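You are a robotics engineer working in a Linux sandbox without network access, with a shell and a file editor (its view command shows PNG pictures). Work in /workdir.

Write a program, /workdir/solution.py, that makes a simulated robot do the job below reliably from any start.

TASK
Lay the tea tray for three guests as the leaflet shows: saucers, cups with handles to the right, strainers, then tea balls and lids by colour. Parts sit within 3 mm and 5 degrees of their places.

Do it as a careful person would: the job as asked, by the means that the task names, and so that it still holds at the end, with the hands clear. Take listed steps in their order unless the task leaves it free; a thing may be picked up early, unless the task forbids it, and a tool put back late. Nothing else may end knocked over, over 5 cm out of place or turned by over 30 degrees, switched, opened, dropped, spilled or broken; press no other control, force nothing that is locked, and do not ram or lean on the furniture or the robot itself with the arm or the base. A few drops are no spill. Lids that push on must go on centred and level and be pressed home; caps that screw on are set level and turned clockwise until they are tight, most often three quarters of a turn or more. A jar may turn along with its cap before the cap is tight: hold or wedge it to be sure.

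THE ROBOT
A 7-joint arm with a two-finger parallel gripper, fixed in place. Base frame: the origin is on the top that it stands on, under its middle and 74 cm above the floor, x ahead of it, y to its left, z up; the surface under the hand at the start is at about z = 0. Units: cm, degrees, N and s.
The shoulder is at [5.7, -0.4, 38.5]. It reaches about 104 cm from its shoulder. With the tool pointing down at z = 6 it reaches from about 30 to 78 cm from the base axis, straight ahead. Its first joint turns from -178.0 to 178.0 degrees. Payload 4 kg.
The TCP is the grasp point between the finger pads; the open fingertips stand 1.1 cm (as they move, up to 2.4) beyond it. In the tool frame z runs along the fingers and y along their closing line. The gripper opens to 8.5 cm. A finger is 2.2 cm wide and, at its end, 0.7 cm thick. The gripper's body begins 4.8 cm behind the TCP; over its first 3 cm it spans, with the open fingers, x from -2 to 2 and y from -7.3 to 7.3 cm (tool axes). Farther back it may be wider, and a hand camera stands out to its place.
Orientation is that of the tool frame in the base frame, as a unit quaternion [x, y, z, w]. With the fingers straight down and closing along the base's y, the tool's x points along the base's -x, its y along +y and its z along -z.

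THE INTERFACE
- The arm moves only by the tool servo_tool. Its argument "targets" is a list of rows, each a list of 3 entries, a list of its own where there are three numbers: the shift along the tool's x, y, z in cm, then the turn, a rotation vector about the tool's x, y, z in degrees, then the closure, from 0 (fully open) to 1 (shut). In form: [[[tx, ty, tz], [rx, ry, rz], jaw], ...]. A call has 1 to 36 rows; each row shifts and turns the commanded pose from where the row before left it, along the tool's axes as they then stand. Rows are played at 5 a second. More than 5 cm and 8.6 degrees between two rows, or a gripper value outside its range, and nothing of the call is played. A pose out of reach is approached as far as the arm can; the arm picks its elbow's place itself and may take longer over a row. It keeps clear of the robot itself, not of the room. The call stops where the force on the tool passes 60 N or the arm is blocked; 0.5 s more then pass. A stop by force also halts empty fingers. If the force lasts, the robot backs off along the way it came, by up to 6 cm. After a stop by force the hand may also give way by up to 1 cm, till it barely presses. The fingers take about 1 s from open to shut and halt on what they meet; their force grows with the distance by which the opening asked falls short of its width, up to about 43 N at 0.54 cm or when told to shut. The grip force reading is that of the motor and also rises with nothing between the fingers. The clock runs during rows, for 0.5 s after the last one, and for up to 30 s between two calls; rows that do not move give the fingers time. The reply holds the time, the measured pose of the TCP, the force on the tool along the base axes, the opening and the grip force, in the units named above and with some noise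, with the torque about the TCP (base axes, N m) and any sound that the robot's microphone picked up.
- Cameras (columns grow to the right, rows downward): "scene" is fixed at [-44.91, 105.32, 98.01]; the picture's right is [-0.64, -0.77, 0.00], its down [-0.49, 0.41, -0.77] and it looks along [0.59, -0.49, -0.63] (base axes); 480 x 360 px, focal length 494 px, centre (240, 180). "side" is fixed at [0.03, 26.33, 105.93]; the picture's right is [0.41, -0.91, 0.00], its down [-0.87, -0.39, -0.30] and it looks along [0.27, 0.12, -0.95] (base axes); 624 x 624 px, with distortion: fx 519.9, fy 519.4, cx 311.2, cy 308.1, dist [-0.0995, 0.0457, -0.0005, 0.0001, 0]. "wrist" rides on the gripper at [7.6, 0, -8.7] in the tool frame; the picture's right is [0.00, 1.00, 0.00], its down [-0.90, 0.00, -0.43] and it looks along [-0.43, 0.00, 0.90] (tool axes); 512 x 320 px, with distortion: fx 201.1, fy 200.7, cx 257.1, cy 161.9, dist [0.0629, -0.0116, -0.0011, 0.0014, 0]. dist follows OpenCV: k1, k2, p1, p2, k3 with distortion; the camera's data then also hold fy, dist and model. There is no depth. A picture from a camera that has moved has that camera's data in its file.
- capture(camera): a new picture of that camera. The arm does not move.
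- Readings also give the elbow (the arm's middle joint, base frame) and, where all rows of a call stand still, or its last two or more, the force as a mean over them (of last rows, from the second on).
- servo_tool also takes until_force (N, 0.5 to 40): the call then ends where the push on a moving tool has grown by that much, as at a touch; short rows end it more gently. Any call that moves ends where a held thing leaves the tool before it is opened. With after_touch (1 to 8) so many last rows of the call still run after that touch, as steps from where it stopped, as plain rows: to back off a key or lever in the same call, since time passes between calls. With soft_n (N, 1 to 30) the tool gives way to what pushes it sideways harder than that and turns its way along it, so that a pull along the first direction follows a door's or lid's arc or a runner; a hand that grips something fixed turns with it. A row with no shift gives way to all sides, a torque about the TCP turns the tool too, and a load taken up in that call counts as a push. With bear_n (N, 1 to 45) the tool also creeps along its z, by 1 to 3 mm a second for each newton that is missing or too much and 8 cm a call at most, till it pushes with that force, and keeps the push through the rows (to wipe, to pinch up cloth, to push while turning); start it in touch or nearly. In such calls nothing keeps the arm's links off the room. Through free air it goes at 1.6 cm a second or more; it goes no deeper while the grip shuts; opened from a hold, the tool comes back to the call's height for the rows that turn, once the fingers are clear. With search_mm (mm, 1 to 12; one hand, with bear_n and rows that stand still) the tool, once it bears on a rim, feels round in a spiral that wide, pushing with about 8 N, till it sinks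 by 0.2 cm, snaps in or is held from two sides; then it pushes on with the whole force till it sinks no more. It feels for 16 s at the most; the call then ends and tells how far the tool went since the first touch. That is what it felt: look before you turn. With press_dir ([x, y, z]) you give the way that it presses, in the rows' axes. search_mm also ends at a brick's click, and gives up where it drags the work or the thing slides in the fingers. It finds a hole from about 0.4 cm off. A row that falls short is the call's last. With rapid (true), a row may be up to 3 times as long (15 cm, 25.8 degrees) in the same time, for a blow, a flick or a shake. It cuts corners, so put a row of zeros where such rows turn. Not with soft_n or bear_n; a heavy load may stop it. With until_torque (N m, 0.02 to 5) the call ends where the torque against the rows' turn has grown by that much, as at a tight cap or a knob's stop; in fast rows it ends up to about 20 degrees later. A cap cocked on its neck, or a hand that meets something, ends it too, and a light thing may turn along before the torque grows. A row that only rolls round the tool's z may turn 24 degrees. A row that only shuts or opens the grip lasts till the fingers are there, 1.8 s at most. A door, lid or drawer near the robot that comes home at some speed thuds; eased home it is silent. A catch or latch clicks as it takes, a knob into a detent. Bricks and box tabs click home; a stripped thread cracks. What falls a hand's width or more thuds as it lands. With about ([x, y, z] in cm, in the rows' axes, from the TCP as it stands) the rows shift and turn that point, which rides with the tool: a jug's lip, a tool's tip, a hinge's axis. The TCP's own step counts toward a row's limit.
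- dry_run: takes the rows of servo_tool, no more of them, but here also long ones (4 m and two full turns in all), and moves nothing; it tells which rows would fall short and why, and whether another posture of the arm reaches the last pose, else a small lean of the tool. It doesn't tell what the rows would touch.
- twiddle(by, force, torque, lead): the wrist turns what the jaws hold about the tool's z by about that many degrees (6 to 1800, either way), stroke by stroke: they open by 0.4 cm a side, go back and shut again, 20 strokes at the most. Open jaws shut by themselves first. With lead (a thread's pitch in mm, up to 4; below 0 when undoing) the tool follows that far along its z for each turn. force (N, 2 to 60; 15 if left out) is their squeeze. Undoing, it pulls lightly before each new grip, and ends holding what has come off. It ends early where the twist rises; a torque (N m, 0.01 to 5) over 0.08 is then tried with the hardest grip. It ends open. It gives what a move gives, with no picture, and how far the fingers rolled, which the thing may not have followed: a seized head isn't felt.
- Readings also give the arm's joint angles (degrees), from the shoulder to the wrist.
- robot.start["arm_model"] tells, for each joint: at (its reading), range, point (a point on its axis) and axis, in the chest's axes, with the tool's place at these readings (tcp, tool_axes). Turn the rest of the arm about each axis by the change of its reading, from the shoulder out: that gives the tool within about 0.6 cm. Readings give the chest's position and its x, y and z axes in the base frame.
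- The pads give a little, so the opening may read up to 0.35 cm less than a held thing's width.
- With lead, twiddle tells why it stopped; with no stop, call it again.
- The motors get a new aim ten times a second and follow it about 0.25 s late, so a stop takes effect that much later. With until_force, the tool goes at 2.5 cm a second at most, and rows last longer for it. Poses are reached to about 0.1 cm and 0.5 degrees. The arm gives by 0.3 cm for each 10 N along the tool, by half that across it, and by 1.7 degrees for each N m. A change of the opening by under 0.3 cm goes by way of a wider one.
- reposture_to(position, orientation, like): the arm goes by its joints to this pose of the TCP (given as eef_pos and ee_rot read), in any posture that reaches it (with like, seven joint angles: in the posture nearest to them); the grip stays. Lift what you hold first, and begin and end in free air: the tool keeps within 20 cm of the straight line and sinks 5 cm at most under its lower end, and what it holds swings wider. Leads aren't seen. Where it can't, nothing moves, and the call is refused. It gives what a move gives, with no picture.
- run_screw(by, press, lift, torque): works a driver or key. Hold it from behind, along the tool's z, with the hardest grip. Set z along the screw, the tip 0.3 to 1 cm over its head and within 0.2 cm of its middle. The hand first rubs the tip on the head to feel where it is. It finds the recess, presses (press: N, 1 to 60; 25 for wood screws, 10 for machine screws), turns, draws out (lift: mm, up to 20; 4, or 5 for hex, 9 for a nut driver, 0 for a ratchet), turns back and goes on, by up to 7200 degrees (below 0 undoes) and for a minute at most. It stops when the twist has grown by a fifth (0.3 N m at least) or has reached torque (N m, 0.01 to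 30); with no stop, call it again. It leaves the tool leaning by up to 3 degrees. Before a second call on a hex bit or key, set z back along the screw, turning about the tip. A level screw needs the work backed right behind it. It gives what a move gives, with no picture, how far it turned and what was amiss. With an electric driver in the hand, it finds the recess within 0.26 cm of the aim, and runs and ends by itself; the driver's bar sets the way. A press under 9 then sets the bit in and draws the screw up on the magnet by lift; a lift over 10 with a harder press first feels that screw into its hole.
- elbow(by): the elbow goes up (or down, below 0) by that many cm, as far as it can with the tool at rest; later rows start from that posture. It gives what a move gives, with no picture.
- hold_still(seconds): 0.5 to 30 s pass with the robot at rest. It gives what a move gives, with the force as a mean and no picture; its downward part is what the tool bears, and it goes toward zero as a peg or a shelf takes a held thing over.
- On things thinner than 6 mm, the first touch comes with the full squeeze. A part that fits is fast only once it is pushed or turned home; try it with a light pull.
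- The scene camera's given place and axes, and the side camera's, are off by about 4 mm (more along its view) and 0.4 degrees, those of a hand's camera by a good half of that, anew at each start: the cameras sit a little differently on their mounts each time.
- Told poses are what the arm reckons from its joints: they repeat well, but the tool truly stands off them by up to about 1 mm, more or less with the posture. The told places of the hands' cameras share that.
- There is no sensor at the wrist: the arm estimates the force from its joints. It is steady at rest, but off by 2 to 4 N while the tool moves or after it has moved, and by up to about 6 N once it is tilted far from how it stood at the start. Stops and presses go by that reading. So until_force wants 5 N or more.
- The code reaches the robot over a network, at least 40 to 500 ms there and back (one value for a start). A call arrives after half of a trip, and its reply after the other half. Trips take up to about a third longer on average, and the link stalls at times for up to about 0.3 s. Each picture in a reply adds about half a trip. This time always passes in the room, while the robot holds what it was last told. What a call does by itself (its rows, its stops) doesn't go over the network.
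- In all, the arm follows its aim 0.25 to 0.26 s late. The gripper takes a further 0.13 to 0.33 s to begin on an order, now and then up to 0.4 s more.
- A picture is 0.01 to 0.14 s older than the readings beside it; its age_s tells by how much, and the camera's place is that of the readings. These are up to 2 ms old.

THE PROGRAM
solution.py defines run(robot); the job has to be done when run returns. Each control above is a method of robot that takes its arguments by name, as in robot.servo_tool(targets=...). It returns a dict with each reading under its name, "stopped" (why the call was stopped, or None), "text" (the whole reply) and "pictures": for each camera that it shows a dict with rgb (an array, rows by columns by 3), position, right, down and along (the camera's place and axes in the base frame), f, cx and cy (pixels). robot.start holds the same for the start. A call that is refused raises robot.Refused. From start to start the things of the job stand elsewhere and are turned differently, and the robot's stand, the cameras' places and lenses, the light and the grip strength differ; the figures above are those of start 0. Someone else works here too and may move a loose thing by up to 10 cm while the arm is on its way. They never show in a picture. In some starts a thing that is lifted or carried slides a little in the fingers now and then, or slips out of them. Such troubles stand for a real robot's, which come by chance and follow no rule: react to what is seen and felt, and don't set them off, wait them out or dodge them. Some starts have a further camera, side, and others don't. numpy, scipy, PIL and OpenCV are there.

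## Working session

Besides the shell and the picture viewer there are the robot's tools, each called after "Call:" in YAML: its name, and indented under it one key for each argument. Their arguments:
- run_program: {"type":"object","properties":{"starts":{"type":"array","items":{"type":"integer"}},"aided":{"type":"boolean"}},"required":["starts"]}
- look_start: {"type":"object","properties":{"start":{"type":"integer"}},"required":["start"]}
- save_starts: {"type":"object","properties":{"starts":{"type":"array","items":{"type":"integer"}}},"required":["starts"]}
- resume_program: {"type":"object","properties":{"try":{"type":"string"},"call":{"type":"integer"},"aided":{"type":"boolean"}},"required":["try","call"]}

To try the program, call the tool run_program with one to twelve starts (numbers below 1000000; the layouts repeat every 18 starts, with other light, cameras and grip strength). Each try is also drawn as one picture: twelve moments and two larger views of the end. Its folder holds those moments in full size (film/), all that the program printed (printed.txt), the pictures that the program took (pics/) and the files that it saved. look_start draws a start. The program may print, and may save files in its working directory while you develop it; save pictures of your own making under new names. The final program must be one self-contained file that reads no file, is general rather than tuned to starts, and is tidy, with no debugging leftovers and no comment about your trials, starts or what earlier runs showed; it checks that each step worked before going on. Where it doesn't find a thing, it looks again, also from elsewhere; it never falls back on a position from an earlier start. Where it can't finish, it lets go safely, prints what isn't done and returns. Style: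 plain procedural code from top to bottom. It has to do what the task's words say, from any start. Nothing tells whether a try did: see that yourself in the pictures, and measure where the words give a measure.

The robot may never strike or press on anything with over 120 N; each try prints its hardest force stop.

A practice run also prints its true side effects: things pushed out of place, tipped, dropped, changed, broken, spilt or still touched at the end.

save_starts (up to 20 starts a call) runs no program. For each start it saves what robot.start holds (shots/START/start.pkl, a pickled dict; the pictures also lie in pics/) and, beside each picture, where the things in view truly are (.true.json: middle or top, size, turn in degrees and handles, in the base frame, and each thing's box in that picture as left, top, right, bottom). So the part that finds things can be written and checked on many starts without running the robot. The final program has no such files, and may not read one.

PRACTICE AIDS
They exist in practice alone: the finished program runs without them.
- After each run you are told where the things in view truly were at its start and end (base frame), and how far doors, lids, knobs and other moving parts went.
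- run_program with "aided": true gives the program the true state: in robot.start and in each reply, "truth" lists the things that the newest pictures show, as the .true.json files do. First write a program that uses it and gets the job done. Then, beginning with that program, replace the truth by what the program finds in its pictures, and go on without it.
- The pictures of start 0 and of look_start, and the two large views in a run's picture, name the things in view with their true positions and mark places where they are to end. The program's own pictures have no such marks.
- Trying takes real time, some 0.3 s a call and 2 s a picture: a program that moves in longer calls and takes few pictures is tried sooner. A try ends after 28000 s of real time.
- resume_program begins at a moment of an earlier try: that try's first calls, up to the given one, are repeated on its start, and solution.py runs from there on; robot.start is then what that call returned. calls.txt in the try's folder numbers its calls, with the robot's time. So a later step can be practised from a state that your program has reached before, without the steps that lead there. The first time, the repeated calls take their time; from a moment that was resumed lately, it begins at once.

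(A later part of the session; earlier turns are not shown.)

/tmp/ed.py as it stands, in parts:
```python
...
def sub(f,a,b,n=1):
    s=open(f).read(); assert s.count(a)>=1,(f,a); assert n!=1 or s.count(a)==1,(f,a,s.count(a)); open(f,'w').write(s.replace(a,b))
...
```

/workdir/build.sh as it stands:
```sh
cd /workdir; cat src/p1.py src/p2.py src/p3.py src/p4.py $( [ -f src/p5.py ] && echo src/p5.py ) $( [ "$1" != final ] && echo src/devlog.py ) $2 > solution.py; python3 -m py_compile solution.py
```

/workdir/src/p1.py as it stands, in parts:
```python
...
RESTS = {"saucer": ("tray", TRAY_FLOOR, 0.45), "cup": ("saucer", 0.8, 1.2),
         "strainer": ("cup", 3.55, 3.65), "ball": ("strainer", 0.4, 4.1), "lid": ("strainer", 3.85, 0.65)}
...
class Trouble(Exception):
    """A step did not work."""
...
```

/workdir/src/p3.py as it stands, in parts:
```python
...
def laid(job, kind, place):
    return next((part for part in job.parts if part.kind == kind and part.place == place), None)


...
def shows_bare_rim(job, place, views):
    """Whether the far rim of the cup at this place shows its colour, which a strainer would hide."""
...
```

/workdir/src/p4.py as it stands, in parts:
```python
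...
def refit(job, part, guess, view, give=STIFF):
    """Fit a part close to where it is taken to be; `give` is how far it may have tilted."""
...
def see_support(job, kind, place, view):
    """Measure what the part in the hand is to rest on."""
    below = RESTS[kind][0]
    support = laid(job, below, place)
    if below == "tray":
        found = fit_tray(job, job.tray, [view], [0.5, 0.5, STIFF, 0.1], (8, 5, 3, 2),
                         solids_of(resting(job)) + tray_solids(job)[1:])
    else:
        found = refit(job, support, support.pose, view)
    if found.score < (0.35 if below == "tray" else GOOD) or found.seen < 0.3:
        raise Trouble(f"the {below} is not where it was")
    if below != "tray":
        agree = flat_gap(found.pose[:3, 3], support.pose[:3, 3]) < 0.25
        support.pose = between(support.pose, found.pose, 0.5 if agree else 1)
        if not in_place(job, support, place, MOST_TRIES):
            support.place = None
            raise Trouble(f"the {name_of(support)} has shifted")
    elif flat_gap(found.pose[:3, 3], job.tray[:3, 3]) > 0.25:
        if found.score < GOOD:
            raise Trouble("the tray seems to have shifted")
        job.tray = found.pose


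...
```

```bash
cd /workdir && cat src/p3.py; cat src/devlog.py
```

```text
# ---------------------------------------------------------------- finding things

# Two circles on or round each part; the first shows more of its colour than the second.
# Height, first radius, second radius.
BANDS = {"cup": (7.2, 2.8, 1.9), "lid": (1.1, 2.2, 3.7), "strainer": (4.5, 2.6, 2.0),
         "saucer": (2.0, 3.8, 4.9), "ball": (1.3, 0.6, 2.1)}
LYING_BANDS = (3.0, 2.0, 6.0)
UPTURNED_BANDS = {"cup": (7.0, 2.2, 3.6), "strainer": (4.5, 1.6, 3.2)}
LEANING_BANDS = {**BANDS, **UPTURNED_BANDS, "cup": LYING_BANDS}
# Where the camera looks: x and y from the tray, distance, and its bearing from the tray's x.
TRAY_VIEWS = [(0, -4, 32, 90), (-3, 0, 23, 180), (3, 0, 23, 0)]
TABLE_VIEWS = [(32, 6, 34, 20), (32, -4, 32, 110), (0, -20, 32, 90), (-28, -10, 32, 160),
               (-30, 4, 34, 90)]
WIDER_VIEWS = [(42, 4, 30, 180), (-40, 8, 40, 150), (-35, -25, 38, 120), (-12, -16, 28, 180), (15, -14, 28, 20),
               (42, -16, 38, 60), (42, 16, 38, 60), (24, 0, 28, 70)]
CHECK_VIEWS = [(-5, 0, 30, 170), (5, 0, 30, 10)]
GOOD = 0.55  # the least score of a fit that is believed
STIFF = 1e-3


def name_of(part):
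    return f"{part.colour} {part.kind}" if part.colour else part.kind


def laid(job, kind, place):
    return next((part for part in job.parts if part.kind == kind and part.place == place), None)


def ring_of(job, place):
    return apply(job.tray, [RING_X[place], 0, 0])


def goal_of(job, kind, place, drift=0.0):
    """Where to set a part so that it ends over the ring, as far as its support allows."""
    below, height, _ = RESTS[kind]
    base = ring_of(job, place)
    if below != "tray":
        support = laid(job, below, place)
        base = (support.pose if support else goal_of(job, below, place))[:3, 3]
    aside = limited((ring_of(job, place) - drift - base) * [1, 1, 0], 3 * PLAY if kind == "ball" else PLAY)
    return shift(*base + aside + height * UP) @ turn(z=bearing(job.tray[:3, 0]))


def twist_of(job, pose):
    """How far a cup's handle is from pointing to the right."""
    return abs(bearing((inverse(job.tray) @ pose)[:3, 0]))


def on_tray(job, point):
    return (np.abs(apply(inverse(job.tray), point)[:2]) < TRAY_HALF).all()


def ground_at(job, point):
    """The point under this one on the tray's floor, the mat or the table."""
    on_mat = distance([box(job.room, MAT_BOX)], np.r_[point[:2], 0]) < 0
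    return np.r_[point[:2], MAT_TOP + TRAY_FLOOR if on_tray(job, point) else MAT_TOP * on_mat]


def level_grid(xs, ys):
    return np.stack([*np.meshgrid(xs, ys), np.zeros((len(ys), len(xs)))], -1)


def spot_tray(views):
    """The best match of the tray's shape to what is bamboo in the pictures, and its score."""
    points = level_grid(np.arange(-60, 105, 0.5), np.arange(-100, 100, 0.5)) + [0, 0, 2.2]
    bamboo = np.max([sample(view.tones["bamboo"] * view.free, project(view, points))
                     for view in views], axis=0)
    patch = level_grid(*[np.arange(-20, 20.1, 0.5)] * 2)
    best = 0, np.eye(4)
    for angle in range(0, 180, 3):
        over = (np.abs(apply(turn(z=-angle), patch)[..., :2]) - TRAY_HALF).max(-1)
        inside, rim, margin = over < 0, (over < 0) & (over > -1.2), (over > 0.6) & (over < 2.6)
        kernel = (inside / inside.sum() + rim / rim.sum()) / 2 - margin / margin.sum()
        scores = cv2.filter2D(bamboo, -1, np.float32(kernel), borderType=cv2.BORDER_CONSTANT)
        if scores.max() > best[0]:
            x, y, _ = points.reshape(-1, 3)[scores.argmax()]
            pose = shift(x, y, MAT_TOP) @ turn(z=angle)
            best = scores.max(), pose if pose[:2, 1] @ [x, y] > 0 else pose @ turn(z=180)
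    return best


def follow_tray(job, views, least=0.0):
    """Measure the tray by its outline, and follow it if it has gone farther than `least`."""
    tray, blockers = SimpleNamespace(kind="tray", colour="bamboo"), solids_of(resting(job))
    found = fit(tray, job.tray, views, [0.5, 0.5, STIFF, STIFF, STIFF, 0.5], (6, 4, 2, 2), blockers)
    if found.seen > 0.5 and found.score < 0.65:
        found = fit(tray, spot_tray(views)[1], views, [2, 2, STIFF, STIFF, STIFF, 4], (10, 7, 4, 2, 2))
    ends = np.outer(RING_X, [1, 0, 0])
    gone = flat_gap(apply(found.pose, ends), apply(job.tray, ends)).max()
    if found.seen > 0.5 and found.score > 0.65 and gone > least:
        for part in resting(job):
            if part.place is not None and gone > 0.3:
                part.pose = found.pose @ inverse(job.tray) @ part.pose
        job.tray = found.pose


def fit_leaflet(job, views):
    """Shift the leaflet so that its sides and its foot lie where the pictures turn bright."""
    corners = np.array([(-1, 0, 1), (-1, 0, 0), (1, 0, 0), (1, 0, 1)]) * [LEAFLET_HALF, 0, LEAFLET_HEIGHT]
    rim = np.vstack([np.linspace(a, b, 30)[3:-3] for a, b in zip(corners, corners[1:])])
    inward = np.repeat([(0.5, 0, 0), (0, 0, 0.8), (-0.5, 0, 0)], 24, axis=0)
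    shifts = level_grid(np.arange(-5, 5, 0.2), np.arange(-2, 2, 0.2)).reshape(-1, 1, 3)
    scores = 0
    for view in views:
        inner, outer = (project(view, apply(job.room, apply(job.leaflet, points) + shifts))
                        for points in (rim + inward, rim - inward / 2))
        rise = sample(view.tones[None], inner) - sample(view.tones[None], outer)
        scores = scores + (rise * sample(view.free, inner) * sample(view.free, outer)).sum(1)
    job.leaflet = shift(*shifts[np.argmax(scores), 0]) @ job.leaflet


def spots(job, views, colour, bands):
    """Free places on the table where the pictures show these bands, the clearest first."""
    pitch, (height, *radii) = 0.3, bands
    points = apply(job.room, level_grid(np.arange(-56, 62, pitch), np.arange(-44, 31, pitch)))
    steps = [(circle(radius / pitch, 0, 12)[:, 1::-1]).round().astype(int) for radius in radii]
    scores = []
    for ground in (0, MAT_TOP):
        layer = points + [0, 0, ground + height]
        votes, count = 0, 4
        for view in views:
            pixels = project(view, layer)
            image, free = sample(view.tones[colour], pixels), sample(view.free, pixels)
            free *= np.minimum(1, 32 / np.linalg.norm(layer - view.pose[:3, 3], axis=-1)) ** 3
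            for first, second in zip(*steps):
                weight = np.minimum(np.roll(free, first, (0, 1)), np.roll(free, second, (0, 1)))
                rise = np.roll(image, first, (0, 1)) - np.roll(image, second, (0, 1))
                votes, count = votes + weight * np.clip(3 * rise, -1, 1), count + weight
        scores.append(votes / count)
    best = np.max(scores, axis=0)
    peaks = (best >= cv2.dilate(best, np.ones((13, 13)))) & (best > 0.2)
    places = points[peaks] + np.outer(np.argmax(scores, axis=0)[peaks], [0, 0, MAT_TOP])
    places = places[np.argsort(-best[peaks])]
    return places[distance(obstacles(job), places + [0, 0, 1.3]) > 0.35]


def blockers_for(job, part, pose):
    """The solids that may hide a part at this pose. A ball shows through the mouth of what it lies in."""
    solids = []
    for other in resting(job, part):
        gap = flat_gap(other.pose[:3, 3], pose[:3, 3])
        if part.kind == "ball" and other.kind in RIMS and gap < 2:
            wall = (RIMS[other.kind][0][0] + 0.1, -1.2, 0), (3.2, 1.2, HEIGHT[other.kind])
            solids += [box(other.pose @ turn(z=angle), wall) for angle in range(0, 360, 45)]
        elif gap < 16:
            solids += solids_of([other])
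    return solids


def best_of(fits):
    return max(fits, key=lambda found: found.score)


def plainest(fits):
    """The first of these fits, unless a later and freer one is clearly better."""
    return fits[np.argmin([np.log(1.04 - found.score) + 0.35 * rank for rank, found in enumerate(fits)])]


def aim_handle(part, pose, views):
    """Turn a cup about its axis so that its handle covers the most of its colour."""
    if part.kind != "cup":
        return pose
    angles = np.arange(0, 360, 4)
    line = np.vstack([np.linspace(a, b, 4) for a, b in zip(HANDLE_LINE[1:-2], HANDLE_LINE[2:-1])])
    points = np.array([apply(pose @ turn(z=angle), line) for angle in angles])
    body = [box(pose @ turn(z=angle), ((-2.2, -2.2, 0), (2.2, 2.2, 7.2))) for angle in (0, 30, 60)]
    scores = 0
    for view in views:
        steps = np.arange(-9, 9, 0.7)[:, None, None, None]
        clear = distance(body, points + steps * unit(view.pose[:3, 3] - points)).min(0) > 0.2
        pixels = project(view, points)
        tone = sample(view.tones[part.colour], pixels)
        scores = scores + ((tone - 0.3) * clear * sample(view.free, pixels)).sum(1)
    return pose @ turn(z=angles[np.argmax(scores)])


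def either_way(part, pose, views):
    """This pose and, for a cup, also the one with the handle aimed afresh."""
    return [pose, aim_handle(part, pose, views)] if part.kind == "cup" else [pose]


def fit_standing(job, part, guess, views):
    """Fit a part that stands on the table, the mat or the tray, or aslant on some edge."""
    blockers = blockers_for(job, part, guess)
    twist = 8 if part.kind == "cup" else STIFF
    tilt = STIFF if part.kind == "ball" else 12
    guess = aim_handle(part, guess, views)
    free = fit(part, guess, views, [1.5, 1.5, 0.7, tilt, tilt, twist], (7, 5, 3, 2), blockers, guess)
    if free.score < GOOD / 2:
        return free
    if part.kind == "cup":
        free = fit(part, aim_handle(part, free.pose, views), views, [1, 1, 0.7, 12, 12, twist],
                   (4, 2, 2), blockers, free.pose)
    top = apply(free.pose, [0, 0, BANDS[part.kind][0]])
    ground = MAT_TOP * (top[2] - BANDS[part.kind][0] > MAT_TOP / 2)
    if on_tray(job, top):
        ground = MAT_TOP + TRAY_FLOOR
    level = fit(part, shift(*top[:2], ground) @ turn(z=bearing(free.pose[:3, 0])), views,
                [1, 1, STIFF, STIFF, STIFF, twist], (4, 2, 2), blockers)
    aslant = tilt_of(free.pose) > (3.5 if part.kind == "saucer" else 7.5) and free.score > level.score + 0.02
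    return free if aslant or free.score > level.score + 0.15 else level


def shows_bare_rim(job, place, views):
    """Whether the far rim of the cup at this place shows its colour, which a strainer would hide."""
    cup, tones = goal_of(job, "cup", place), []
    rims = apply(cup, [circle(radius, HEIGHT["cup"]) for radius in (2.65, 2.83, 3.0)])
    for view in views:
        far = (rims[0] - cup[:3, 3])[:, :2] @ (cup[:2, 3] - view.pose[:2, 3]) > 0
        tone = sample(view.tones[COLOURS[place]], project(view, rims)).max(0)
        tones += list(tone[far & in_sight(view, rims[1], ())])
    return len(tones) > 0 and np.mean(tones) > 0.15


def shows_ball(job, part, pose, views):
    """Whether a ball's colour shows at this pose."""
    points, blockers, tones = apply(pose, circle(0.6, 1.8, 12)), blockers_for(job, part, pose), []
    for view in views:
        tones += list(sample(view.tones[part.colour], project(view, points))[in_sight(view, points, blockers)])
    return len(tones) > 5 and np.mean(tones) > 0.7


def may_hold(job, kind, place, views):
    """Whether the support at this place is there and is not seen to be empty."""
    return laid(job, RESTS[kind][0], place) and not (kind == "strainer" and shows_bare_rim(job, place, views))


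def fit_seated(job, part, place, views):
    """Fit a part that has come down in or near one of its places on the tray."""
    goal, twist = goal_of(job, part.kind, place), 8 if part.kind == "cup" else STIFF
    if part.kind == "strainer" and not may_hold(job, "strainer", place, views):
        return SimpleNamespace(pose=goal, score=0.0, seen=0.0)
    inside = part.kind == "ball" and laid(job, "strainer", place)
    found = fit(part, aim_handle(part, goal, views), views, [1, 1, STIFF if inside else 0.3, 3, 3, twist],
                (7, 5, 3, 2), blockers_for(job, part, goal))
    if inside and shows_ball(job, part, found.pose, views):  # down there its edges may be too dark to see
        found.score, found.seen = max(found.score, 0.7), max(found.seen, 1)
    return found


def fit_tilted(job, part, spot, tilt, headings, views, spread=(2, 2, 1, 12, 20, 20)):
    """The best fit of a part with its middle near this spot and its axis about so tilted."""
    blockers, fits = blockers_for(job, part, shift(*spot)), []
    for heading in np.arange(headings) * 360 / headings:
        pose = shift(*spot) @ turn(z=heading) @ turn(y=tilt) @ shift(z=-HEIGHT[part.kind] / 2)
        for reaches in ((12, 8, 5), (5, 3, 2)):
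            pose = aim_handle(part, pose, views)
            found = fit(part, pose, views, spread, reaches, blockers, turn(z=bearing(pose[:3, 2])))
            pose = found.pose
        fits.append(found)
    return best_of(fits)


def fit_lying(job, part, place, views):
    """Fit a cup or strainer that lies on its side."""
    tilt, height = ON_SIDE[part.kind]
    return fit_tilted(job, part, place + height * UP, tilt, 12, views, (2, 2, 0.3, 8, 3, 20))


def fit_leaning(job, part, place, views):
    """Fit a part that leans on a neighbour, or a lid that leans on its knob."""
    spot, tilts = place + (HEIGHT[part.kind] / 2 + 0.7) * UP, (35,) if part.kind == "saucer" else (45, 135)
    return best_of(fit_tilted(job, part, spot, tilt, 6, views) for tilt in tilts)


def fit_perched(job, part, place, views):
    """Fit a part that has caught on the rim of its support, too high and aslant."""
    spot = middle(part.kind, goal_of(job, part.kind, place)) + 0.6 * RESTS[part.kind][2] * UP
    return fit_tilted(job, part, spot, 15, 4, views, (1.5, 1.5, 0.7, 12, 12, 20))


def believed(found):
    return found.score > GOOD and found.seen > 0.5


def fit_upturned(job, part, place, views):
    """Fit a cup or strainer that stands on its mouth, level or aslant."""
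    fits = []
    for sink, tilt in (STIFF, STIFF), (0.7, 12):
        found = SimpleNamespace(pose=shift(*place + HEIGHT[part.kind] * UP) @ turn(x=180))
        for reaches in ((7, 5, 3), (3, 2, 2)):
            found = fit(part, aim_handle(part, found.pose, views), views, [1.5, 1.5, sink, tilt, tilt, 8],
                        reaches, blockers_for(job, part, found.pose))
        fits.append(found)
    return plainest(fits)


def has_room(job, part, pose):
    """Whether a part could be at this pose without sticking in another."""
    return distance(solids_of(resting(job, part)), part_balls(part.kind, pose)[:, :3]).min() > -0.5


def settled(fits):
    """Whether one of these fits is good, and near enough to level or lying to look no further."""
    return any(found.score > 0.7 and abs(tilt_of(found.pose) % 90 - 45) > 23 for found in fits)


def fits_for(job, part, views):
    """Fits of a part in its places and on the table, with ever less likely ways to lie."""
    def at_spots(how, bands):
        places = spots(job, views, part.colour, bands)[:3]
        fits = [how(job, part, ground_at(job, place), views) for place in places]
        return [found for found in fits if has_room(job, part, found.pose)]

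    kind, free = part.kind, [place for place in range(3) if not laid(job, part.kind, place)]
    seats = [fit_seated(job, part, place, views) for place in free]
    loose = [fit_standing(job, part, shift(*place), views)
             for place in spots(job, views, part.colour, BANDS[kind])[:5]]
    loose, odd = [found for found in loose if has_room(job, part, found.pose)], []
    if kind in RIMS and not settled(seats + loose):
        loose += at_spots(fit_lying, LYING_BANDS) + at_spots(fit_upturned, UPTURNED_BANDS[kind])
    if kind != "ball" and not settled(seats + loose):
        odd = at_spots(fit_leaning, LEANING_BANDS[kind])
        odd += [fit_perched(job, part, place, views) for place in free if may_hold(job, kind, place, views)]
    if kind == "strainer":  # with no colour of its own, it half fits many other things
        loose, odd = [], loose + odd
    return seats + loose + [found for found in odd if found.score > 0.66 and found.seen > 0.9]


def find_parts(job, views):
    """Look through the pictures for every part whose place is not known."""
    for part in job.parts:
        if part.pose is not None:
            continue
        taken = part.refuted + [middle(part.kind, other.pose) for other in resting(job)
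                                if other.kind == part.kind]
        fits = [found for found in fits_for(job, part, views) if believed(found)
                and all(np.linalg.norm(middle(part.kind, found.pose) - spot) > 2 for spot in taken)]
        if fits:
            part.pose = max(fits, key=lambda found: found.score * found.seen / (found.seen + 0.3)).pose


def look_from(job, point, distance, side=None):
    travel(job, view_pose(job, point, distance, side))
    return look(job)


def look_round(job, places):
    views = []
    for x, y, distance, side in places:
        try:
            views.append(look_from(job, apply(job.room, [x, y, 2]), distance,
                                   side + bearing(job.room[:3, 0])))
        except Trouble as trouble:
            print(f"One view is left out: {trouble}.")
    return views


def find_tray(job):
    """Find the tray in the first pictures, or else with the wrist camera, round the base."""
    views = [make_view(picture, grey_of([picture])) for picture in job.robot.start["pictures"].values()]
    score, pose = spot_tray(views)
    for around in (0, 40, -40, 80, -80):
        if score > 0.4:
            break
        here = polar(tool_pose(job))
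        there = np.array([around, 36, 30, 0, 0, 0])
        follow(job, [[from_polar(*values) for values in np.linspace(here, there, 20)]])
        score, pose = spot_tray([look(job)])
    if score <= 0.4:
        raise Trouble("the tray is not to be seen")
    job.tray, job.room = pose, shift(z=-MAT_TOP) @ pose


def survey(job):
    """Fit the tray and the wrist camera's seat, then find every part."""
    find_tray(job)
    unwind(job)
    views = look_round(job, TRAY_VIEWS[:1])
    score, pose = spot_tray(views)
    job.tray = fit_tray(job, pose if score > 0.4 else job.tray, views, [2, 2, STIFF, 4], (10, 7, 4, 2)).pose
    if flat_gap(job.tray[:3, 3], job.room[:3, 3]) < 4:
        job.room = shift(z=-MAT_TOP) @ job.tray
    views += look_round(job, TRAY_VIEWS[1:] + TABLE_VIEWS)
    job.grey = grey_of([view.picture for view in views])
    found = fit_tray(job, job.tray, views, [2, 2, STIFF, 3] + [0.3] * 3 + [0.4] * 3, (6, 4, 3, 2, 2))
    if found.score < 0.6:
        raise Trouble("the tray's rings do not show clearly")
    job.tray, job.mount = found.pose, found.mount
    views = [wrist_view(job, view.picture, FULL_GAP) for view in views]
    follow_tray(job, views[:len(TRAY_VIEWS)])
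    fit_leaflet(job, views)
    find_parts(job, views)
    search(job, views, WIDER_VIEWS)


def search(job, views, places):
    """Look from one place after another until every part is found."""
    for place in places:
        if all(part.pose is not None for part in job.parts):
            return
        views = views + look_round(job, [place])
        find_parts(job, views)


# ---------------------------------------------------------------- development log
import pickle, time, traceback
np.set_printoptions(precision=2, suppress=True, linewidth=170)
LOG, OUT, STATE = [], open('log.txt', 'w'), {}
def say(*a):
    print(*a, file=OUT); OUT.flush()
def name(p): return f"{p.colour or ''} {p.kind}"
def err(part, pose, things=None):
    things = STATE.get('truth') if things is None else things
    if not things or pose is None: return ''
    c = apply(pose, [1.25 * (part.kind == 'cup'), 0, HEIGHT[part.kind] / 2])
    ts = [t for t in things if t['name'].split()[-1] == part.kind and (not part.colour or t['name'].startswith(part.colour))]
    if not ts: return 'no truth'
    t = min(ts, key=lambda t: np.linalg.norm(c - t['centre']))
    s = f"err {c - t['centre']} tilt {tilt_of(pose):.1f}/{t['tilt']}"
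    return s + (f" yaw {wrap(bearing(pose[:3, 0]) - t['yaw']):.1f}" if part.kind == 'cup' else '')
def look(job):
    reply = job.robot.capture(camera="wrist"); p = dict(reply["pictures"]["wrist"])
    STATE['truth'] = reply.get('truth'); STATE['job'] = job
    p.update(joints=job.now['joint angles'], tool=tool_pose(job), truth=reply.get('truth'), gap=job.now["finger_gap"], mount=job.mount, told_mount=job.told_mount, camera_offset=job.camera_offset, grey=job.grey,
             tray=getattr(job, 'tray', None), room=getattr(job, 'room', None), grip=job.grip, leaflet=job.leaflet,
             parts=[(q.kind, q.colour, q.pose, q is job.held) for q in job.parts], places=[q.place for q in job.parts])
    pickle.dump(p, open(f'v{len(LOG):03d}.pkl', 'wb')); LOG.append(0)
    return wrist_view(job, p, job.now["finger_gap"])
def hook(fn, after=None, before=None):
    if fn not in globals(): return
    old = globals()[fn]
    def new(*a, **k):
        if before: before(*a, **k)
        try: r = old(*a, **k)
        except Trouble as e:
            if not getattr(e, 'said', 0): say(f'!! {fn}: {e}', STATE['job'].now['stopped'] or '', np.round(STATE['job'].now['joint angles']).astype(int)); e.said = 1
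            raise
        if after: after(r, *a, **k)
        return r
    globals()[fn] = new
def fs(r): return f"v{len(LOG) - 1} s{r.score:.2f}/{r.seen:.2f}"
hook('fit', lambda r, *a, **k: (STATE.update(fit0=STATE.get('fit'), fit=r), STATE.setdefault('fits', []).append((a[0].kind, r))))
hook('fit_tray', lambda r, *a, **k: STATE.update(tray=r))
hook('see_seated', lambda r, job, part, *a, **k: say('  seated', name(part), fs(r), 'd', r.pose[:3, 3] - part.pose[:3, 3], err(part, r.pose)))
hook('refit', lambda r, job, part, *a, **k: traceback.extract_stack()[-3].name != 'see_seated' and say('  refit', name(part), fs(r), 'd', r.pose[:3, 3] - part.pose[:3, 3], err(part, r.pose)))
hook('see_held', lambda r, job, *a, **k: say('  held', f'v{len(LOG) - 1}', '%.2f' % max(f.score for _, f in STATE['fits'][-6 if job.held.kind != 'ball' else -2:]), 'd', job.grip[:3, 3] - STATE['g'][:3, 3], turn_of(job.grip @ inverse(STATE['g'])).round(1), err(job.held, r.tool @ job.grip), 'gap', job.now['finger_gap'], job.now['grip_force']),
     lambda job, *a, **k: STATE.update(g=job.grip))
hook('see_support', lambda r, job, kind, *a: kind == 'saucer' and say('  tray', fs(STATE['tray']), job.tray[:3, 3], round(bearing(job.tray[:3, 0]), 2)))
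hook('hover', None, lambda job, part, hold: say('HOVER', name(part), part.pose[:3, 3].round(1), 'polar', polar(part.pose @ hold).round(), 't', job.now['time'], np.round(job.now['joint angles']).astype(int)))
hook('lower', lambda r, job, seat, *a: say('  touch %.2f' % (tool_pose(job)[2, 3] - seat[2, 3]), job.now['force'], polar(tool_pose(job)).round()))
hook('centre', lambda r, job, aim: say('  centre', middle(job.held.kind, tool_pose(job) @ job.grip) - middle(job.held.kind, aim @ job.grip), round(job.now['time'] - STATE['t']), job.now['stopped'] or ''), lambda job, aim: STATE.update(t=job.now['time']))
hook('in_place', lambda r, job, part, place, tries: flat_gap(part.pose[:3, 3], goal_of(job, part.kind, place)[:3, 3]) < 3 and say('  INPLACE' if r else '  !! OFF', name(part), apply(inverse(job.tray), middle(part.kind, part.pose))[:2] - [RING_X[place], 0], 'tilt %.1f' % tilt_of(part.pose), 'yaw %.1f' % wrap(bearing(part.pose[:3, 0]) - bearing(job.tray[:3, 0])) if part.kind == 'cup' else ''))
hook('survey', lambda r, job: say('survey', job.mount[:3, 3] - LENS, turn_of(inverse(job.told_mount) @ job.mount), job.tray[:3, 3], [name(p) for p in job.parts if p.pose is None]))
hook('review', lambda r, job, *a: say('  review lost', [name(p) for p in job.parts if p.pose is None], f'v{len(LOG) - 1}', ' '.join(f'{k[:2]}{f.score:.2f}/{f.seen:.1f}' for k, f in STATE['fits'] if f.seen > .6 and f.score < .7)), lambda *a: STATE.update(fits=[]))
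hook('find_parts', lambda r, job, *a: STATE.get('up') and say('  found', [(name(p), p.pose[:3, 3].round(1).tolist(), err(p, p.pose)) for p in STATE['lost'] if p.pose is not None], f'v{len(LOG) - 1}'), lambda job, *a: STATE.update(lost=[p for p in job.parts if p.pose is None]))
hook('follow_tray', lambda r, job, *a: say('  follow', fs(STATE['fit']), job.tray[:2, 3], round(bearing(job.tray[:3, 0]), 2), job.tray[:2, 3] - STATE['t0'][:2, 3]), lambda job, *a: STATE.update(t0=job.tray))
hook('set_aside', None, lambda job, part: say('ASIDE', name(part)))
hook('put_away', None, lambda job: say('  PUTAWAY', name(job.held)))
hook('choose_spare_place', lambda r, job, part, holds: len(holds) == 1 and say('  spare', r[0][0][:3, 3], 'tilt', round(tilt_of(r[0][0])), 'cost', r[1], polar(r[0][0] @ holds[0]).round()))
hook('do_step', None, lambda *a: STATE.update(up=1))
hook('travel'); hook('lay'); hook('take'); hook('look_again')
def watch(job):
    seen = STATE.setdefault('seen', {})
    for t in STATE['truth'] or []:
        if t['name'] in ('saucer', 'tea strainer'): continue
        old = seen.get(t['name']); seen[t['name']] = t['centre']
        busy = STATE.get('busy', [])
        if old and np.linalg.norm(np.subtract(old, t['centre'])) > 0.35 and not any(all(w in t['name'].split()[::2] or w == t['name'].split()[-1] for w in b) for b in busy[-2:]):
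            say('  ** MOVED', t['name'], old, t['centre'], t['tilt'], f'v{len(LOG) - 1}')
hook('look', lambda r, job: watch(job))
hook('take', None, lambda job, part, *a: STATE.setdefault('busy', []).append(name(part).split()))
_run = run
def run(robot):
    t0 = time.process_time()
    try: _run(robot)
    except Exception: say(traceback.format_exc()); print(traceback.format_exc()[-600:])
    job = STATE['job']; pickle.dump(STATE['truth'], open('end.pkl', 'wb')); say('END laid', sum(p.place is not None for p in job.parts), 't', job.now['time'], 'cpu', round(time.process_time() - t0))
```

```bash
cd /workdir && ls /tmp/ed.py /tmp/x_stress.py x_stress.py; cat /tmp/ed.py; cp -r src src_v8; python3 - <<'E'
exec(open('/tmp/ed.py').read())
sub('src/p3.py', '''def shows_bare_rim(job, place, views):
    """Whether the far rim of the cup at this place shows its colour, which a strainer would hide."""''', '''def bare_rim(job, place, views):
    """How clearly the far rim of the cup at this place shows its colour, which a strainer would hide."""''')
sub('src/p3.py', "    return len(tones) > 0 and np.mean(tones) > 0.15\n", "    return np.mean(tones) if tones else 0.0\n")
sub('src/p3.py', '''    return laid(job, RESTS[kind][0], place) and not (kind == "strainer" and shows_bare_rim(job, place, views))''', '''    return laid(job, RESTS[kind][0], place) and (kind != "strainer" or bare_rim(job, place, views) <= 0.15)''')
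sub('src/p4.py', '''        found = refit(job, support, support.pose, view)
    if found.score''', '''        found = refit(job, support, support.pose, view)
    if below == "strainer" and bare_rim(job, place, [view]) > 0.4:
        support.pose = support.place = None
        raise Trouble("the cup has no strainer in it")
    if found.score''')
E
grep -n "bare_rim" src/*.py; cat x_stress.py; cat src/p1.py
```

```text
/tmp/ed.py
/tmp/x_stress.py
x_stress.py
import re
def sub(f,a,b,n=1):
    s=open(f).read(); assert s.count(a)>=1,(f,a); assert n!=1 or s.count(a)==1,(f,a,s.count(a)); open(f,'w').write(s.replace(a,b))
def fn(f,name,new):
    s=open(f).read(); m=re.search(r'^def '+name+r'\(.*?(?=^\S|\Z)'.replace('.*?',r'[^\n]*\n.*?'),s,re.S|re.M); assert m,(f,name)
    tail=s[m.end():]
    open(f,'w').write(s[:m.start()]+(new.strip('\n')+'\n'+('\n\n' if tail else '') if new else '')+tail)
src/p3.py:206:def bare_rim(job, place, views):
src/p3.py:227:    return laid(job, RESTS[kind][0], place) and (kind != "strainer" or bare_rim(job, place, views) <= 0.15)
src/p4.py:257:    if below == "strainer" and bare_rim(job, place, [view]) > 0.4:

# ---- stress test: let parts fall on the way
DROPS = {'saucer': .5, 'cup': .3, 'strainer': .3, 'ball': .3, 'lid': .3}
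_follow, _lay = follow, lay
def lay(job, place, side):
    rng = STATE.setdefault('rng', np.random.default_rng(int(abs(job.tray[0, 3]) * 1e5) % 99991))
    key = job.held.kind, place
    if key not in STATE.setdefault('dropped', set()) and rng.random() < DROPS[job.held.kind]:
        STATE['drop'] = (0, rng.random()) if rng.random() < .75 else (1, rng.random())
    STATE['dropped'].add(key)
    try: _lay(job, place, side)
    finally: STATE['drop'] = None
def follow(job, legs, step=4.0):
    if STATE.get('drop') and job.held:
        skip, share = STATE['drop']; STATE['drop'] = (skip - 1, share)
        if skip == 0:
            STATE['drop'] = None
            poses = [pose for leg in legs for pose in paced(leg, step)]; poses += poses[-1:] * 4
            k = int(share * (len(poses) - 4)); poses = np.array([tool_pose(job)] + poses[:k + 4])
            steps = inverse(poses[:-1]) @ poses[1:]; wide = closure(min(job.now['finger_gap'] + 1.0, 8.5)) if job.held.kind != 'saucer' else 1.0
            rows = [[s[:3, 3].tolist(), a.tolist(), job.jaw if i < k else wide] for i, (s, a) in enumerate(zip(steps, turn_of(steps)))]
            for first in range(0, len(rows), 36): job.now = job.robot.servo_tool(targets=rows[first:first + 36])
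            say('!! DROP', name(job.held), tool_pose(job)[:3, 3].round(1), 'room', apply(inverse(job.room), tool_pose(job)[:3, 3]).round(1))
            job.jaw = wide
            if job.held.kind != 'saucer': job.held.pose = job.held = None
            e = Trouble('dropped'); e.said = 1; raise e
    return _follow(job, legs, step)
_la = look_again
def look_again(job):
    _la(job)
    for p in job.parts:
        if p.pose is None: say('  !! MISSING', name(p), [(t['centre'], t['tilt']) for t in STATE.get('all', {}).values() if t['name'].split()[-1] == p.kind and (not p.colour or t['name'].startswith(p.colour))][-3:])
_lk = look
def look(job):
    v = _lk(job)
    for t in STATE['truth'] or []:
        k = (t['name'], *np.round(t['centre'])); a = STATE.setdefault('all', {}); a.pop(k, None); a[k] = t
    return v
MOST_TRIES = 7
"""Lay the tea tray for three guests: saucers, cups, strainers, tea balls and lids.

Units are cm, degrees and N. A pose is a 4 x 4 matrix in the base frame. A part's own frame
has its origin in the middle of its foot, z along its axis and, on a cup, x towards the
handle. The tray's frame has x to the right and y towards the leaflet.
"""
from collections import Counter
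from contextlib import suppress
from types import SimpleNamespace

import cv2
import numpy as np
from scipy.spatial.transform import Rotation

# ---------------------------------------------------------------- the set and the robot

COLOURS = ("yellow", "red", "green")  # from left to right, as on the leaflet
RING_X = (-10.4, 0.0, 10.4)
TRAY_SIDE, TRAY_FRONT, TRAY_BACK, TRAY_WALL = 16.22, -5.55, 5.94, 0.55
TRAY_FLOOR, TRAY_RIM, TRAY_TOP = 0.6, 1.8, 2.95  # only the back wall goes to the top
TRAY_HALF = (16.25, 5.75)
MAT_TOP = 0.9

RADIUS = {"saucer": 4.4, "cup": 3.0, "strainer": 2.9, "ball": 1.3, "lid": 3.0}
HEIGHT = {"saucer": 2.0, "cup": 7.2, "strainer": 4.5, "ball": 2.6, "lid": 3.4, "tray": TRAY_TOP}
# Each part rests on the one named, with its foot this far above that one's, and sinks in so deep.
RESTS = {"saucer": ("tray", TRAY_FLOOR, 0.45), "cup": ("saucer", 0.8, 1.2),
         "strainer": ("cup", 3.55, 3.65), "ball": ("strainer", 0.4, 4.1), "lid": ("strainer", 3.85, 0.65)}
# The tilt and the middle's height of a part on its side. From there a lid falls flat.
ON_SIDE = {"cup": (90, 3.0), "strainer": (84, 2.75), "lid": (38, 2.6)}
PLAY = 0.1  # so far off the middle of its support a part still goes in
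# What the hand keeps clear of, as cylinders: radius, from height, to height.
BULK = {"saucer": [(4.4, 1.1, 2.0), (2.6, 0, 1.1)], "cup": [(3.0, 0, 7.2)],
        "strainer": [(2.9, 3.7, 4.5), (2.55, 0, 3.7)], "ball": [(1.3, 0.5, 2.1), (1.0, 0, 2.6)],
        "lid": [(3.0, 0, 1.4), (2.0, 0, 1.85), (0.8, 0, 3.4)]}
HANDLE_BOX = ((2.9, -0.45, 1.9), (5.5, 0.45, 6.4))

# Furniture of the work place as boxes, round the spot where the tray is first seen.
MAT_BOX = ((-41.3, -21.7, -1), (41.3, 10.7, MAT_TOP))
FURNITURE = [((-99, -99, -9), (150, 99, 0)),  # table
             ((-99, 31.5, 0), (150, 99, 99)),  # wall
             ((49.8, -3, 0), (150, 12, 5)), ((49.6, 4.5, 0), (61.5, 10.6, 15.4)),  # conference set
             ((65, 11, 0), (150, 99, 32))]
SHELF = ((-99, 9, 63), (150, 99, 99))
LEAFLET_HALF, LEAFLET_HEIGHT, LEAFLET_FOOT, LEAFLET_LEAN = 21.0, 31.0, 12.0, 29
STAND = [((-13, -13.5, 0), (12.5, 21.5, 10.3)), ((1, -5, 0), (11, 5, 44))]  # base frame

SHOULDER = np.array([6.0, 0.0, 38.5])
UPPER_ARM, FOREARM = 42.1, 31.4
WRIST_BACK = 31.0  # from the TCP back to the wrist's middle joint
REACH = (25.5, 72.3)  # from the shoulder to that joint
LENS = np.array([7.57, 0.0, -8.71])  # the wrist camera in the tool frame
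FULL_GAP = 8.5
BARRED = 50  # the cost of a pose that is out of reach or has no room
UP = np.array([0.0, 0.0, 1.0])


class Trouble(Exception):
    """A step did not work."""


# ---------------------------------------------------------------- geometry

def unit(v):
    return v / np.maximum(np.linalg.norm(v, axis=-1, keepdims=True), 1e-9)


def limited(v, most):
    return unit(v) * min(np.linalg.norm(v), most)


def shift(x=0.0, y=0.0, z=0.0):
    pose = np.eye(4)
    pose[:3, 3] = x, y, z
    return pose


def turn(x=0.0, y=0.0, z=0.0):
    pose = np.eye(4)
    pose[:3, :3] = cv2.Rodrigues(np.radians([float(x), float(y), float(z)]))[0]
    return pose


def inverse(pose):
    return np.linalg.inv(pose)


def apply(pose, points):
    return np.asarray(points, float) @ pose[:3, :3].T + pose[:3, 3]


def turn_of(pose):
    return np.degrees(Rotation.from_matrix(pose[..., :3, :3]).as_rotvec())


def bearing(v):
    return np.degrees(np.arctan2(v[..., 1], v[..., 0]))


def wrap(angle):
    return (angle + 180) % 360 - 180


def tilt_of(pose):
    return np.degrees(np.arccos(np.clip(pose[2, 2], -1, 1)))


def flat_gap(a, b):
    return np.linalg.norm(np.asarray(a)[..., :2] - np.asarray(b)[..., :2], axis=-1)


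def swing_to(start, end):
    """The smallest rotation that takes one direction to another."""
    axis = np.cross(start, end) + [1e-8, 0, 0]
    return turn(*unit(axis) * np.degrees(np.arctan2(np.linalg.norm(axis), start @ end)))


def between(a, b, share):
    pose = a @ turn(*turn_of(inverse(a) @ b) * share)
    pose[:3, 3] = a[:3, 3] + (b[:3, 3] - a[:3, 3]) * share
    return pose


def circle(radius, height, count=72):
    angles = np.arange(count) * 2 * np.pi / count
    return np.stack([radius * np.cos(angles), radius * np.sin(angles), np.full(count, height)], 1)


def hand_down(side, lean=0.0):
    """Fingers down, the camera at bearing `side`, the fingertips swung towards it by `lean`."""
    return turn(z=side) @ turn(x=180) @ turn(y=lean)


def middle(kind, pose):
    return apply(pose, [0, 0, HEIGHT[kind] / 2])


# ---------------------------------------------------------------- clearance and reach

def fingertip(gap):
    """How far the fingertips stand beyond the TCP at this opening."""
    return np.sqrt(5.75 ** 2 - (gap / 2 - 0.55) ** 2) - 3.3


def finger_balls(gap, side):
    """One finger with its linkage as balls (x, y, z, radius) in the tool frame."""
    tip = fingertip(gap)
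    pad = [(x, gap / 2 + y, tip - back, 0) for x in (-1.1, 0, 1.1)
           for back, thick in ((0, 0.75), (0.9, 0.8), (1.8, 1.15), (2.7, 1.6), (3.7, 2.2))
           for y in (0, thick)]
    links = [(x, (1 - k) * (gap / 2 + 2.2) + k * (5.3 + gap / 10),
              (1 - k) * (tip - 5.1) - k * (7.3 + gap / 6), 1.0)
             for x in (-1, 1) for k in np.linspace(0, 1, 4)]
    return np.array(pad + links) * [1, side, 1, 1]


def hand_balls(*gaps):
    body = [(0, 0, -10, 4.2), (0, 0, -14, 4.3), (8.2, 0, -10, 2.3)]
    body += [(-4.4, y, z, 1.7) for y in (-0.7, 0.7) for z in (-9.6, -11.5)]
    body += [(0, 0, z, 4.6) for z in (-18, -22, -26, -30, -33)]
    body += [(5.8, y, -17, 2.8) for y in (-2.5, 0, 2.5)]
    return np.vstack([body] + [finger_balls(gap, side) for gap in gaps for side in (-1, 1)])


def part_balls(kind, pose):
    """Points on a part's surface, in the form of hand_balls."""
    points = [circle(r, h, 12) for r, *ends in BULK[kind] for h in ends]
    if kind == "cup":
        points += [circle(3.0, 3.6, 12), [(5.5, 0, h) for h in (2.2, 4.2, 6.2)]]
    return np.pad(apply(pose, np.vstack(points)), ((0, 0), (0, 1)))


def loaded_balls(job, *gaps):
    """The hand as it is now and at these openings, with what it holds."""
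    balls = hand_balls(job.now["finger_gap"], *gaps)
    return np.vstack([balls, part_balls(job.held.kind, job.grip)]) if job.held else balls


def box(pose, corners):
    low, high = np.array(corners, float)
    return inverse(pose @ shift(*(low + high) / 2)), (high - low) / 2


def solids_of(parts):
    """Solids are (inverse pose, half sizes) of boxes and cylinders."""
    cylinders = [(inverse(part.pose @ shift(z=(low + high) / 2)), np.array([r, (high - low) / 2]))
                 for part in parts for r, low, high in BULK[part.kind]]
    return cylinders + [box(part.pose, HANDLE_BOX) for part in parts if part.kind == "cup"]


def tray_solids(job):
    x, front, back, wall, rim = TRAY_SIDE, TRAY_FRONT, TRAY_BACK, TRAY_WALL, TRAY_RIM + 0.15
    boards = [((-x, front, 0), (x, back, TRAY_FLOOR)), ((-x, back - wall, 0), (x, back, TRAY_TOP)),
              ((-x, front, 0), (x, front + wall, rim))]
    boards += [((left, front, 0), (left + wall, back, rim)) for left in (-x, x - wall)]
    return [box(job.tray, corners) for corners in boards]


def resting(job, but=None):
    """The parts that rest in a known place."""
    return [part for part in job.parts
            if part.pose is not None and part is not job.held and part is not but]


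def obstacles(job, but=None):
    """All that the hand could meet."""
    solids = [box(np.eye(4), corners) for corners in STAND]
    solids += [box(job.room, corners) for corners in FURNITURE + [MAT_BOX, SHELF]]
    solids += [box(job.room @ job.leaflet, ((-LEAFLET_HALF, -0.3, 0), (LEAFLET_HALF, 30, LEAFLET_HEIGHT)))]
    return solids + tray_solids(job) + solids_of(resting(job, but))


def distance(solids, points, enough=9.0):
    """How far each point is from the nearest solid, below zero inside one."""
    flat = points.reshape(-1, 3).T.astype(np.float32)
    least = np.full(flat.shape[1], enough, np.float32)
    for frame, half in solids:
        local = np.abs(frame[:3, :3].astype(np.float32) @ flat + frame[:3, 3:].astype(np.float32))
        if len(half) == 2:
            local = np.stack([np.sqrt(local[0] ** 2 + local[1] ** 2), local[2]])
        over = local - half[:, None].astype(np.float32)
        away = np.sqrt((np.maximum(over, 0) ** 2).sum(0)) + np.minimum(over.max(0), 0)
        least = np.minimum(least, away)
    return least.reshape(points.shape[:-1])


def clearance(solids, balls, poses):
    """For each pose, the least distance of the balls from the solids."""
    poses = np.asarray(poses).reshape(-1, 4, 4)
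    points = np.einsum("nij,kj->nki", poses[:, :3, :3], balls[:, :3]) + poses[:, None, :3, 3]
    return (distance(solids, points) - balls[:, 3]).min(1)


def room_for(job, balls, poses):
    """For each tool pose, the room round the hand, and between the forearm and the shelf."""
    poses = np.asarray(poses).reshape(-1, 4, 4)
    wrist = poses[:, :3, 3] - WRIST_BACK * poses[:, :3, 2] - SHOULDER
    span, out = np.linalg.norm(wrist, axis=1, keepdims=True), unit(wrist)
    along = np.minimum((UPPER_ARM ** 2 - FOREARM ** 2 + span ** 2) / (2 * span), UPPER_ARM)
    elbow = along * out + np.sqrt(UPPER_ARM ** 2 - along ** 2) * unit(UP - out[:, 2:] * out)
    overhead = distance([box(job.room, SHELF)], SHOULDER + np.linspace(elbow, wrist, 12)).min(0) - 2.7
    return np.minimum(clearance(obstacles(job), balls, poses), overhead)


def strain(poses):
    """How awkward each tool pose is for the arm."""
    poses = np.asarray(poses).reshape(-1, 4, 4)
    wrist = poses[:, :3, 3] - WRIST_BACK * poses[:, :3, 2] - SHOULDER
    span, radius = np.linalg.norm(wrist, axis=1), np.linalg.norm(wrist[:, :2], axis=1)
    twist = np.abs(wrap(bearing(poses[:, :3, 0]) - bearing(poses[:, :3, 3] - SHOULDER)))
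    inward = -np.einsum("ni,ni->n", poses[:, :2, 2], unit(wrist[:, :2]))
    out = (span > REACH[1]) | (radius < REACH[0]) | (twist > 160) | (inward > 0.8 - span / 150)
    edge = np.maximum(span - REACH[1] + 3, 0) + np.maximum(REACH[0] + 2 - radius, 0)
    return BARRED * out + 0.1 * edge + np.maximum(twist - 100, 0) / 60 + twist / 900


# ---------------------------------------------------------------- moving

def tool_pose(job):
    pose = shift(*job.now["eef_pos"])
    pose[:3, :3] = Rotation.from_quat(job.now["ee_rot"]).as_matrix()
    return pose


def closure(gap):
    return float(np.interp(gap, [0, 2.13, 4.23, 6.44, 8.12, FULL_GAP], [1, 0.75, 0.5, 0.25, 0.056, 0]))


def paced(path, step):
    """Poses along a path, one a row, that ease in and out."""
    path = np.asarray(path)
    lengths = np.linalg.norm(np.diff(path[:, :3, 3], axis=0), axis=1)
    turns = np.linalg.norm(turn_of(inverse(path[:-1]) @ path[1:]), axis=1)
    marks = np.r_[0, np.cumsum(np.maximum(lengths / step, turns / min(8, 4 * step)) + 1e-9)]
    ramp = 3 if step > 2 else 2 if step > 0.5 else 1
    count = int(np.ceil(marks[-1])) + ramp - 1
    speeds = np.minimum(ramp, np.minimum(np.arange(count) + 1, count - np.arange(count)))
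    places = np.interp(np.cumsum(speeds) / speeds.sum() * marks[-1], marks, np.arange(len(path)))
    starts = np.minimum(places.astype(int), len(path) - 2)
    return [between(path[i], path[i + 1], place - i) for i, place in zip(starts, places)]


def play(job, poses, **options):
    """Send the poses as rows. Tells why the arm stopped early, or None."""
    poses = np.array([tool_pose(job)] + list(poses))
    steps = inverse(poses[:-1]) @ poses[1:]
    rows = [[step[:3, 3].tolist(), angles.tolist(), job.jaw]
            for step, angles in zip(steps, turn_of(steps))]
    for first in range(0, len(rows), 36):
        job.now = job.robot.servo_tool(targets=rows[first:first + 36], **options)
        if job.now["stopped"]:
            if job.held and "left the tool" in job.now["stopped"]:
                job.held.pose = job.held = None
            return job.now["stopped"]
    return None


def follow(job, legs, step=4.0):
    """Go along paths through free air and come to rest at the end."""
    poses = [pose for leg in legs for pose in paced(leg, step)]
    stopped = play(job, poses + poses[-1:] * 2)
    missed = np.linalg.norm(tool_pose(job)[:3, 3] - poses[-1][:3, 3])
    if stopped or missed > 0.8:
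        raise Trouble(stopped or f"the arm fell {missed:.1f} cm short")


def move(job, goal, step=2.0):
    follow(job, [[tool_pose(job), goal]], step)


def set_gap(job, gap):
    job.jaw = closure(gap)
    play(job, [tool_pose(job)])


def polar(pose):
    """Bearing, radius and height round the first joint, with the hand's twist and lean."""
    place = pose[:3, 3] - SHOULDER * [1, 1, 0]
    local = turn(z=-bearing(place)) @ pose
    lean = swing_to(-UP, local[:3, 2])
    twist = bearing((lean.T @ local)[:3, 0])
    return np.r_[bearing(place), np.hypot(*place[:2]), place[2], twist, turn_of(lean)[:2]]


def from_polar(around, radius, height, twist, lean_x, lean_y):
    return (shift(*SHOULDER[:2]) @ turn(z=around) @ shift(radius, 0, height)
            @ turn(lean_x, lean_y) @ hand_down(twist))


def route(job, goal, pull, detour):
    """Tool poses round the base to the goal, pulled to a middling radius or bent away from the tray."""
    start, end = polar(tool_pose(job)), polar(goal)
    if abs(start[3]) > 150 and start[3] * job.now["joint angles"][6] < 0:
        start[3] -= 360 * np.sign(start[3])
    way = np.linspace(start, end, 33)
    bow = np.minimum(1, np.sin(np.linspace(0, np.pi, 33)) * 1.5)[:, None]
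    way[:, 1:2] += pull * bow * (40 - way[:, 1:2])
    way[:, 4:] *= 1 - pull * bow
    if job.held or detour:
        way[1:-1, 2] = min(start[2], end[2])
    poses = np.array([from_polar(*values) for values in way])
    poses[:, :3, 3] -= detour * bow * job.room[:3, 1]
    return poses


def lift_clear(job, balls, poses, wanted):
    """Raise a route where it has too little room, with ramps before and after."""
    low, best, lifts = np.arange(len(poses)), np.full(len(poses), -99.0), np.zeros(len(poses))
    for lift in range(23):
        room = room_for(job, balls, shift(z=lift) @ poses[low])
        better = room > best[low]
        best[low[better]], lifts[low[better]] = room[better], lift
        low = low[room < wanted]
        if not len(low):
            break
    along = np.r_[0, np.cumsum(flat_gap(poses[1:, :3, 3], poses[:-1, :3, 3]) + 0.2)]
    ramps = 1.5 * np.maximum(np.abs(along[:, None] - along) - 2.5, 0)
    poses[:, 2, 3] = (poses[:, 2, 3] + lifts - ramps).max(1)
    return poses


def travel(job, goal, gap=None):
    """Go to the goal by the lowest way that is clear."""
    here = tool_pose(job)
    balls = loaded_balls(job) if gap is None else loaded_balls(job, gap)
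    wanted = min(1.8, room_for(job, balls, [here, goal]).min() - 0.1)
    plans = []
    for pull, detour in (0, 0), (0.4, 0), (0.8, 0), (0, 5), (0, 10), (0, 16):
        if detour and not job.held and any(room > wanted - 0.5 for _, room, _ in plans):
            break
        arc = lift_clear(job, balls, route(job, goal, pull, detour), wanted)
        ends = [between(a, b, k) for a, b in ((here, arc[0]), (arc[-1], goal)) for k in (0.3, 0.6)]
        span = np.linalg.norm(arc[:, :3, 3] - WRIST_BACK * arc[:, :3, 2] - SHOULDER, axis=1)
        room = min(wanted, room_for(job, balls, [*arc, *ends]).min())
        room -= 2 * max(0, span.max() - REACH[1] - 0.5, REACH[0] - 0.7 - span.min())
        plans.append((arc[:, 2, 3].mean() + 3 * pull + detour / 8 - 10 * room, room, arc))
    plans = [plan for plan in plans if plan[1] >= min(wanted, 0.2)]
    if not plans:
        raise Trouble("there is no clear way for the hand")
    _, _, arc = min(plans, key=lambda plan: plan[0])
    if gap is not None:
        job.jaw = closure(gap)
    legs = [[here, arc[0]], arc, [arc[-1], goal]]
    follow(job, [leg for leg in legs if leg is arc or abs(leg[0][2, 3] - leg[1][2, 3]) > 0.01],
           3.0 if job.held else 4.0)


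def unwind(job):
    """If the arm is twisted, take it up and into its plain posture, with the elbow on top."""
    angles, (around, _, _, twist, *_) = np.array(job.now["joint angles"]), polar(tool_pose(job))
    elbow = apply(turn(z=-around), job.now["elbow"] - SHOULDER)
    if min(angles[1], angles[5]) > 0 and abs(elbow[1]) < 22 and np.abs(angles - job.limits).min() > 3:
        return
    around, twist = np.clip(around, -20, 85), np.clip(twist, -120, 120)
    clear = from_polar(around, 30, 31, twist, 0, 0)
    with suppress(Trouble):
        travel(job, clear)
    position, orientation = clear[:3, 3].tolist(), Rotation.from_matrix(clear[:3, :3]).as_quat().tolist()
    for roll in (twist, 0, -twist) if tool_pose(job)[2, 3] > 24 else ():
        with suppress(job.robot.Refused):
            job.now = job.robot.reposture_to(position=position, orientation=orientation,
                                             like=[float(around), 5, 0, 115, 0, 60, float(roll)])
            return


def view_pose(job, point, distance, side=None):
    """A tool pose from which the wrist camera sees the point, if possible from bearing `side`."""
    aim = unit(np.array([-0.2, 0, 1]))
    ways = [(s, lean) for s in range(0, 360, 15) for lean in (0, -12, 12, -24, 24, 36)]
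    poses = np.array([shift(*point) @ hand_down(*way) @ shift(*-(LENS + aim * distance))
                      for way in ways])
    sides, leans = np.array(ways).T
    if side is None:
        side = bearing(tool_pose(job)[:3, 0])
    room = room_for(job, loaded_balls(job), poses)
    cost = strain(poses) + np.abs(leans) / 40 + np.abs(wrap(sides - side)) / 60
    cost += 2 * np.maximum(3 - room, 0) + BARRED * (room < 1)
    if cost.min() >= BARRED:
        raise Trouble("the camera cannot get there")
    return poses[cost.argmin()]
```

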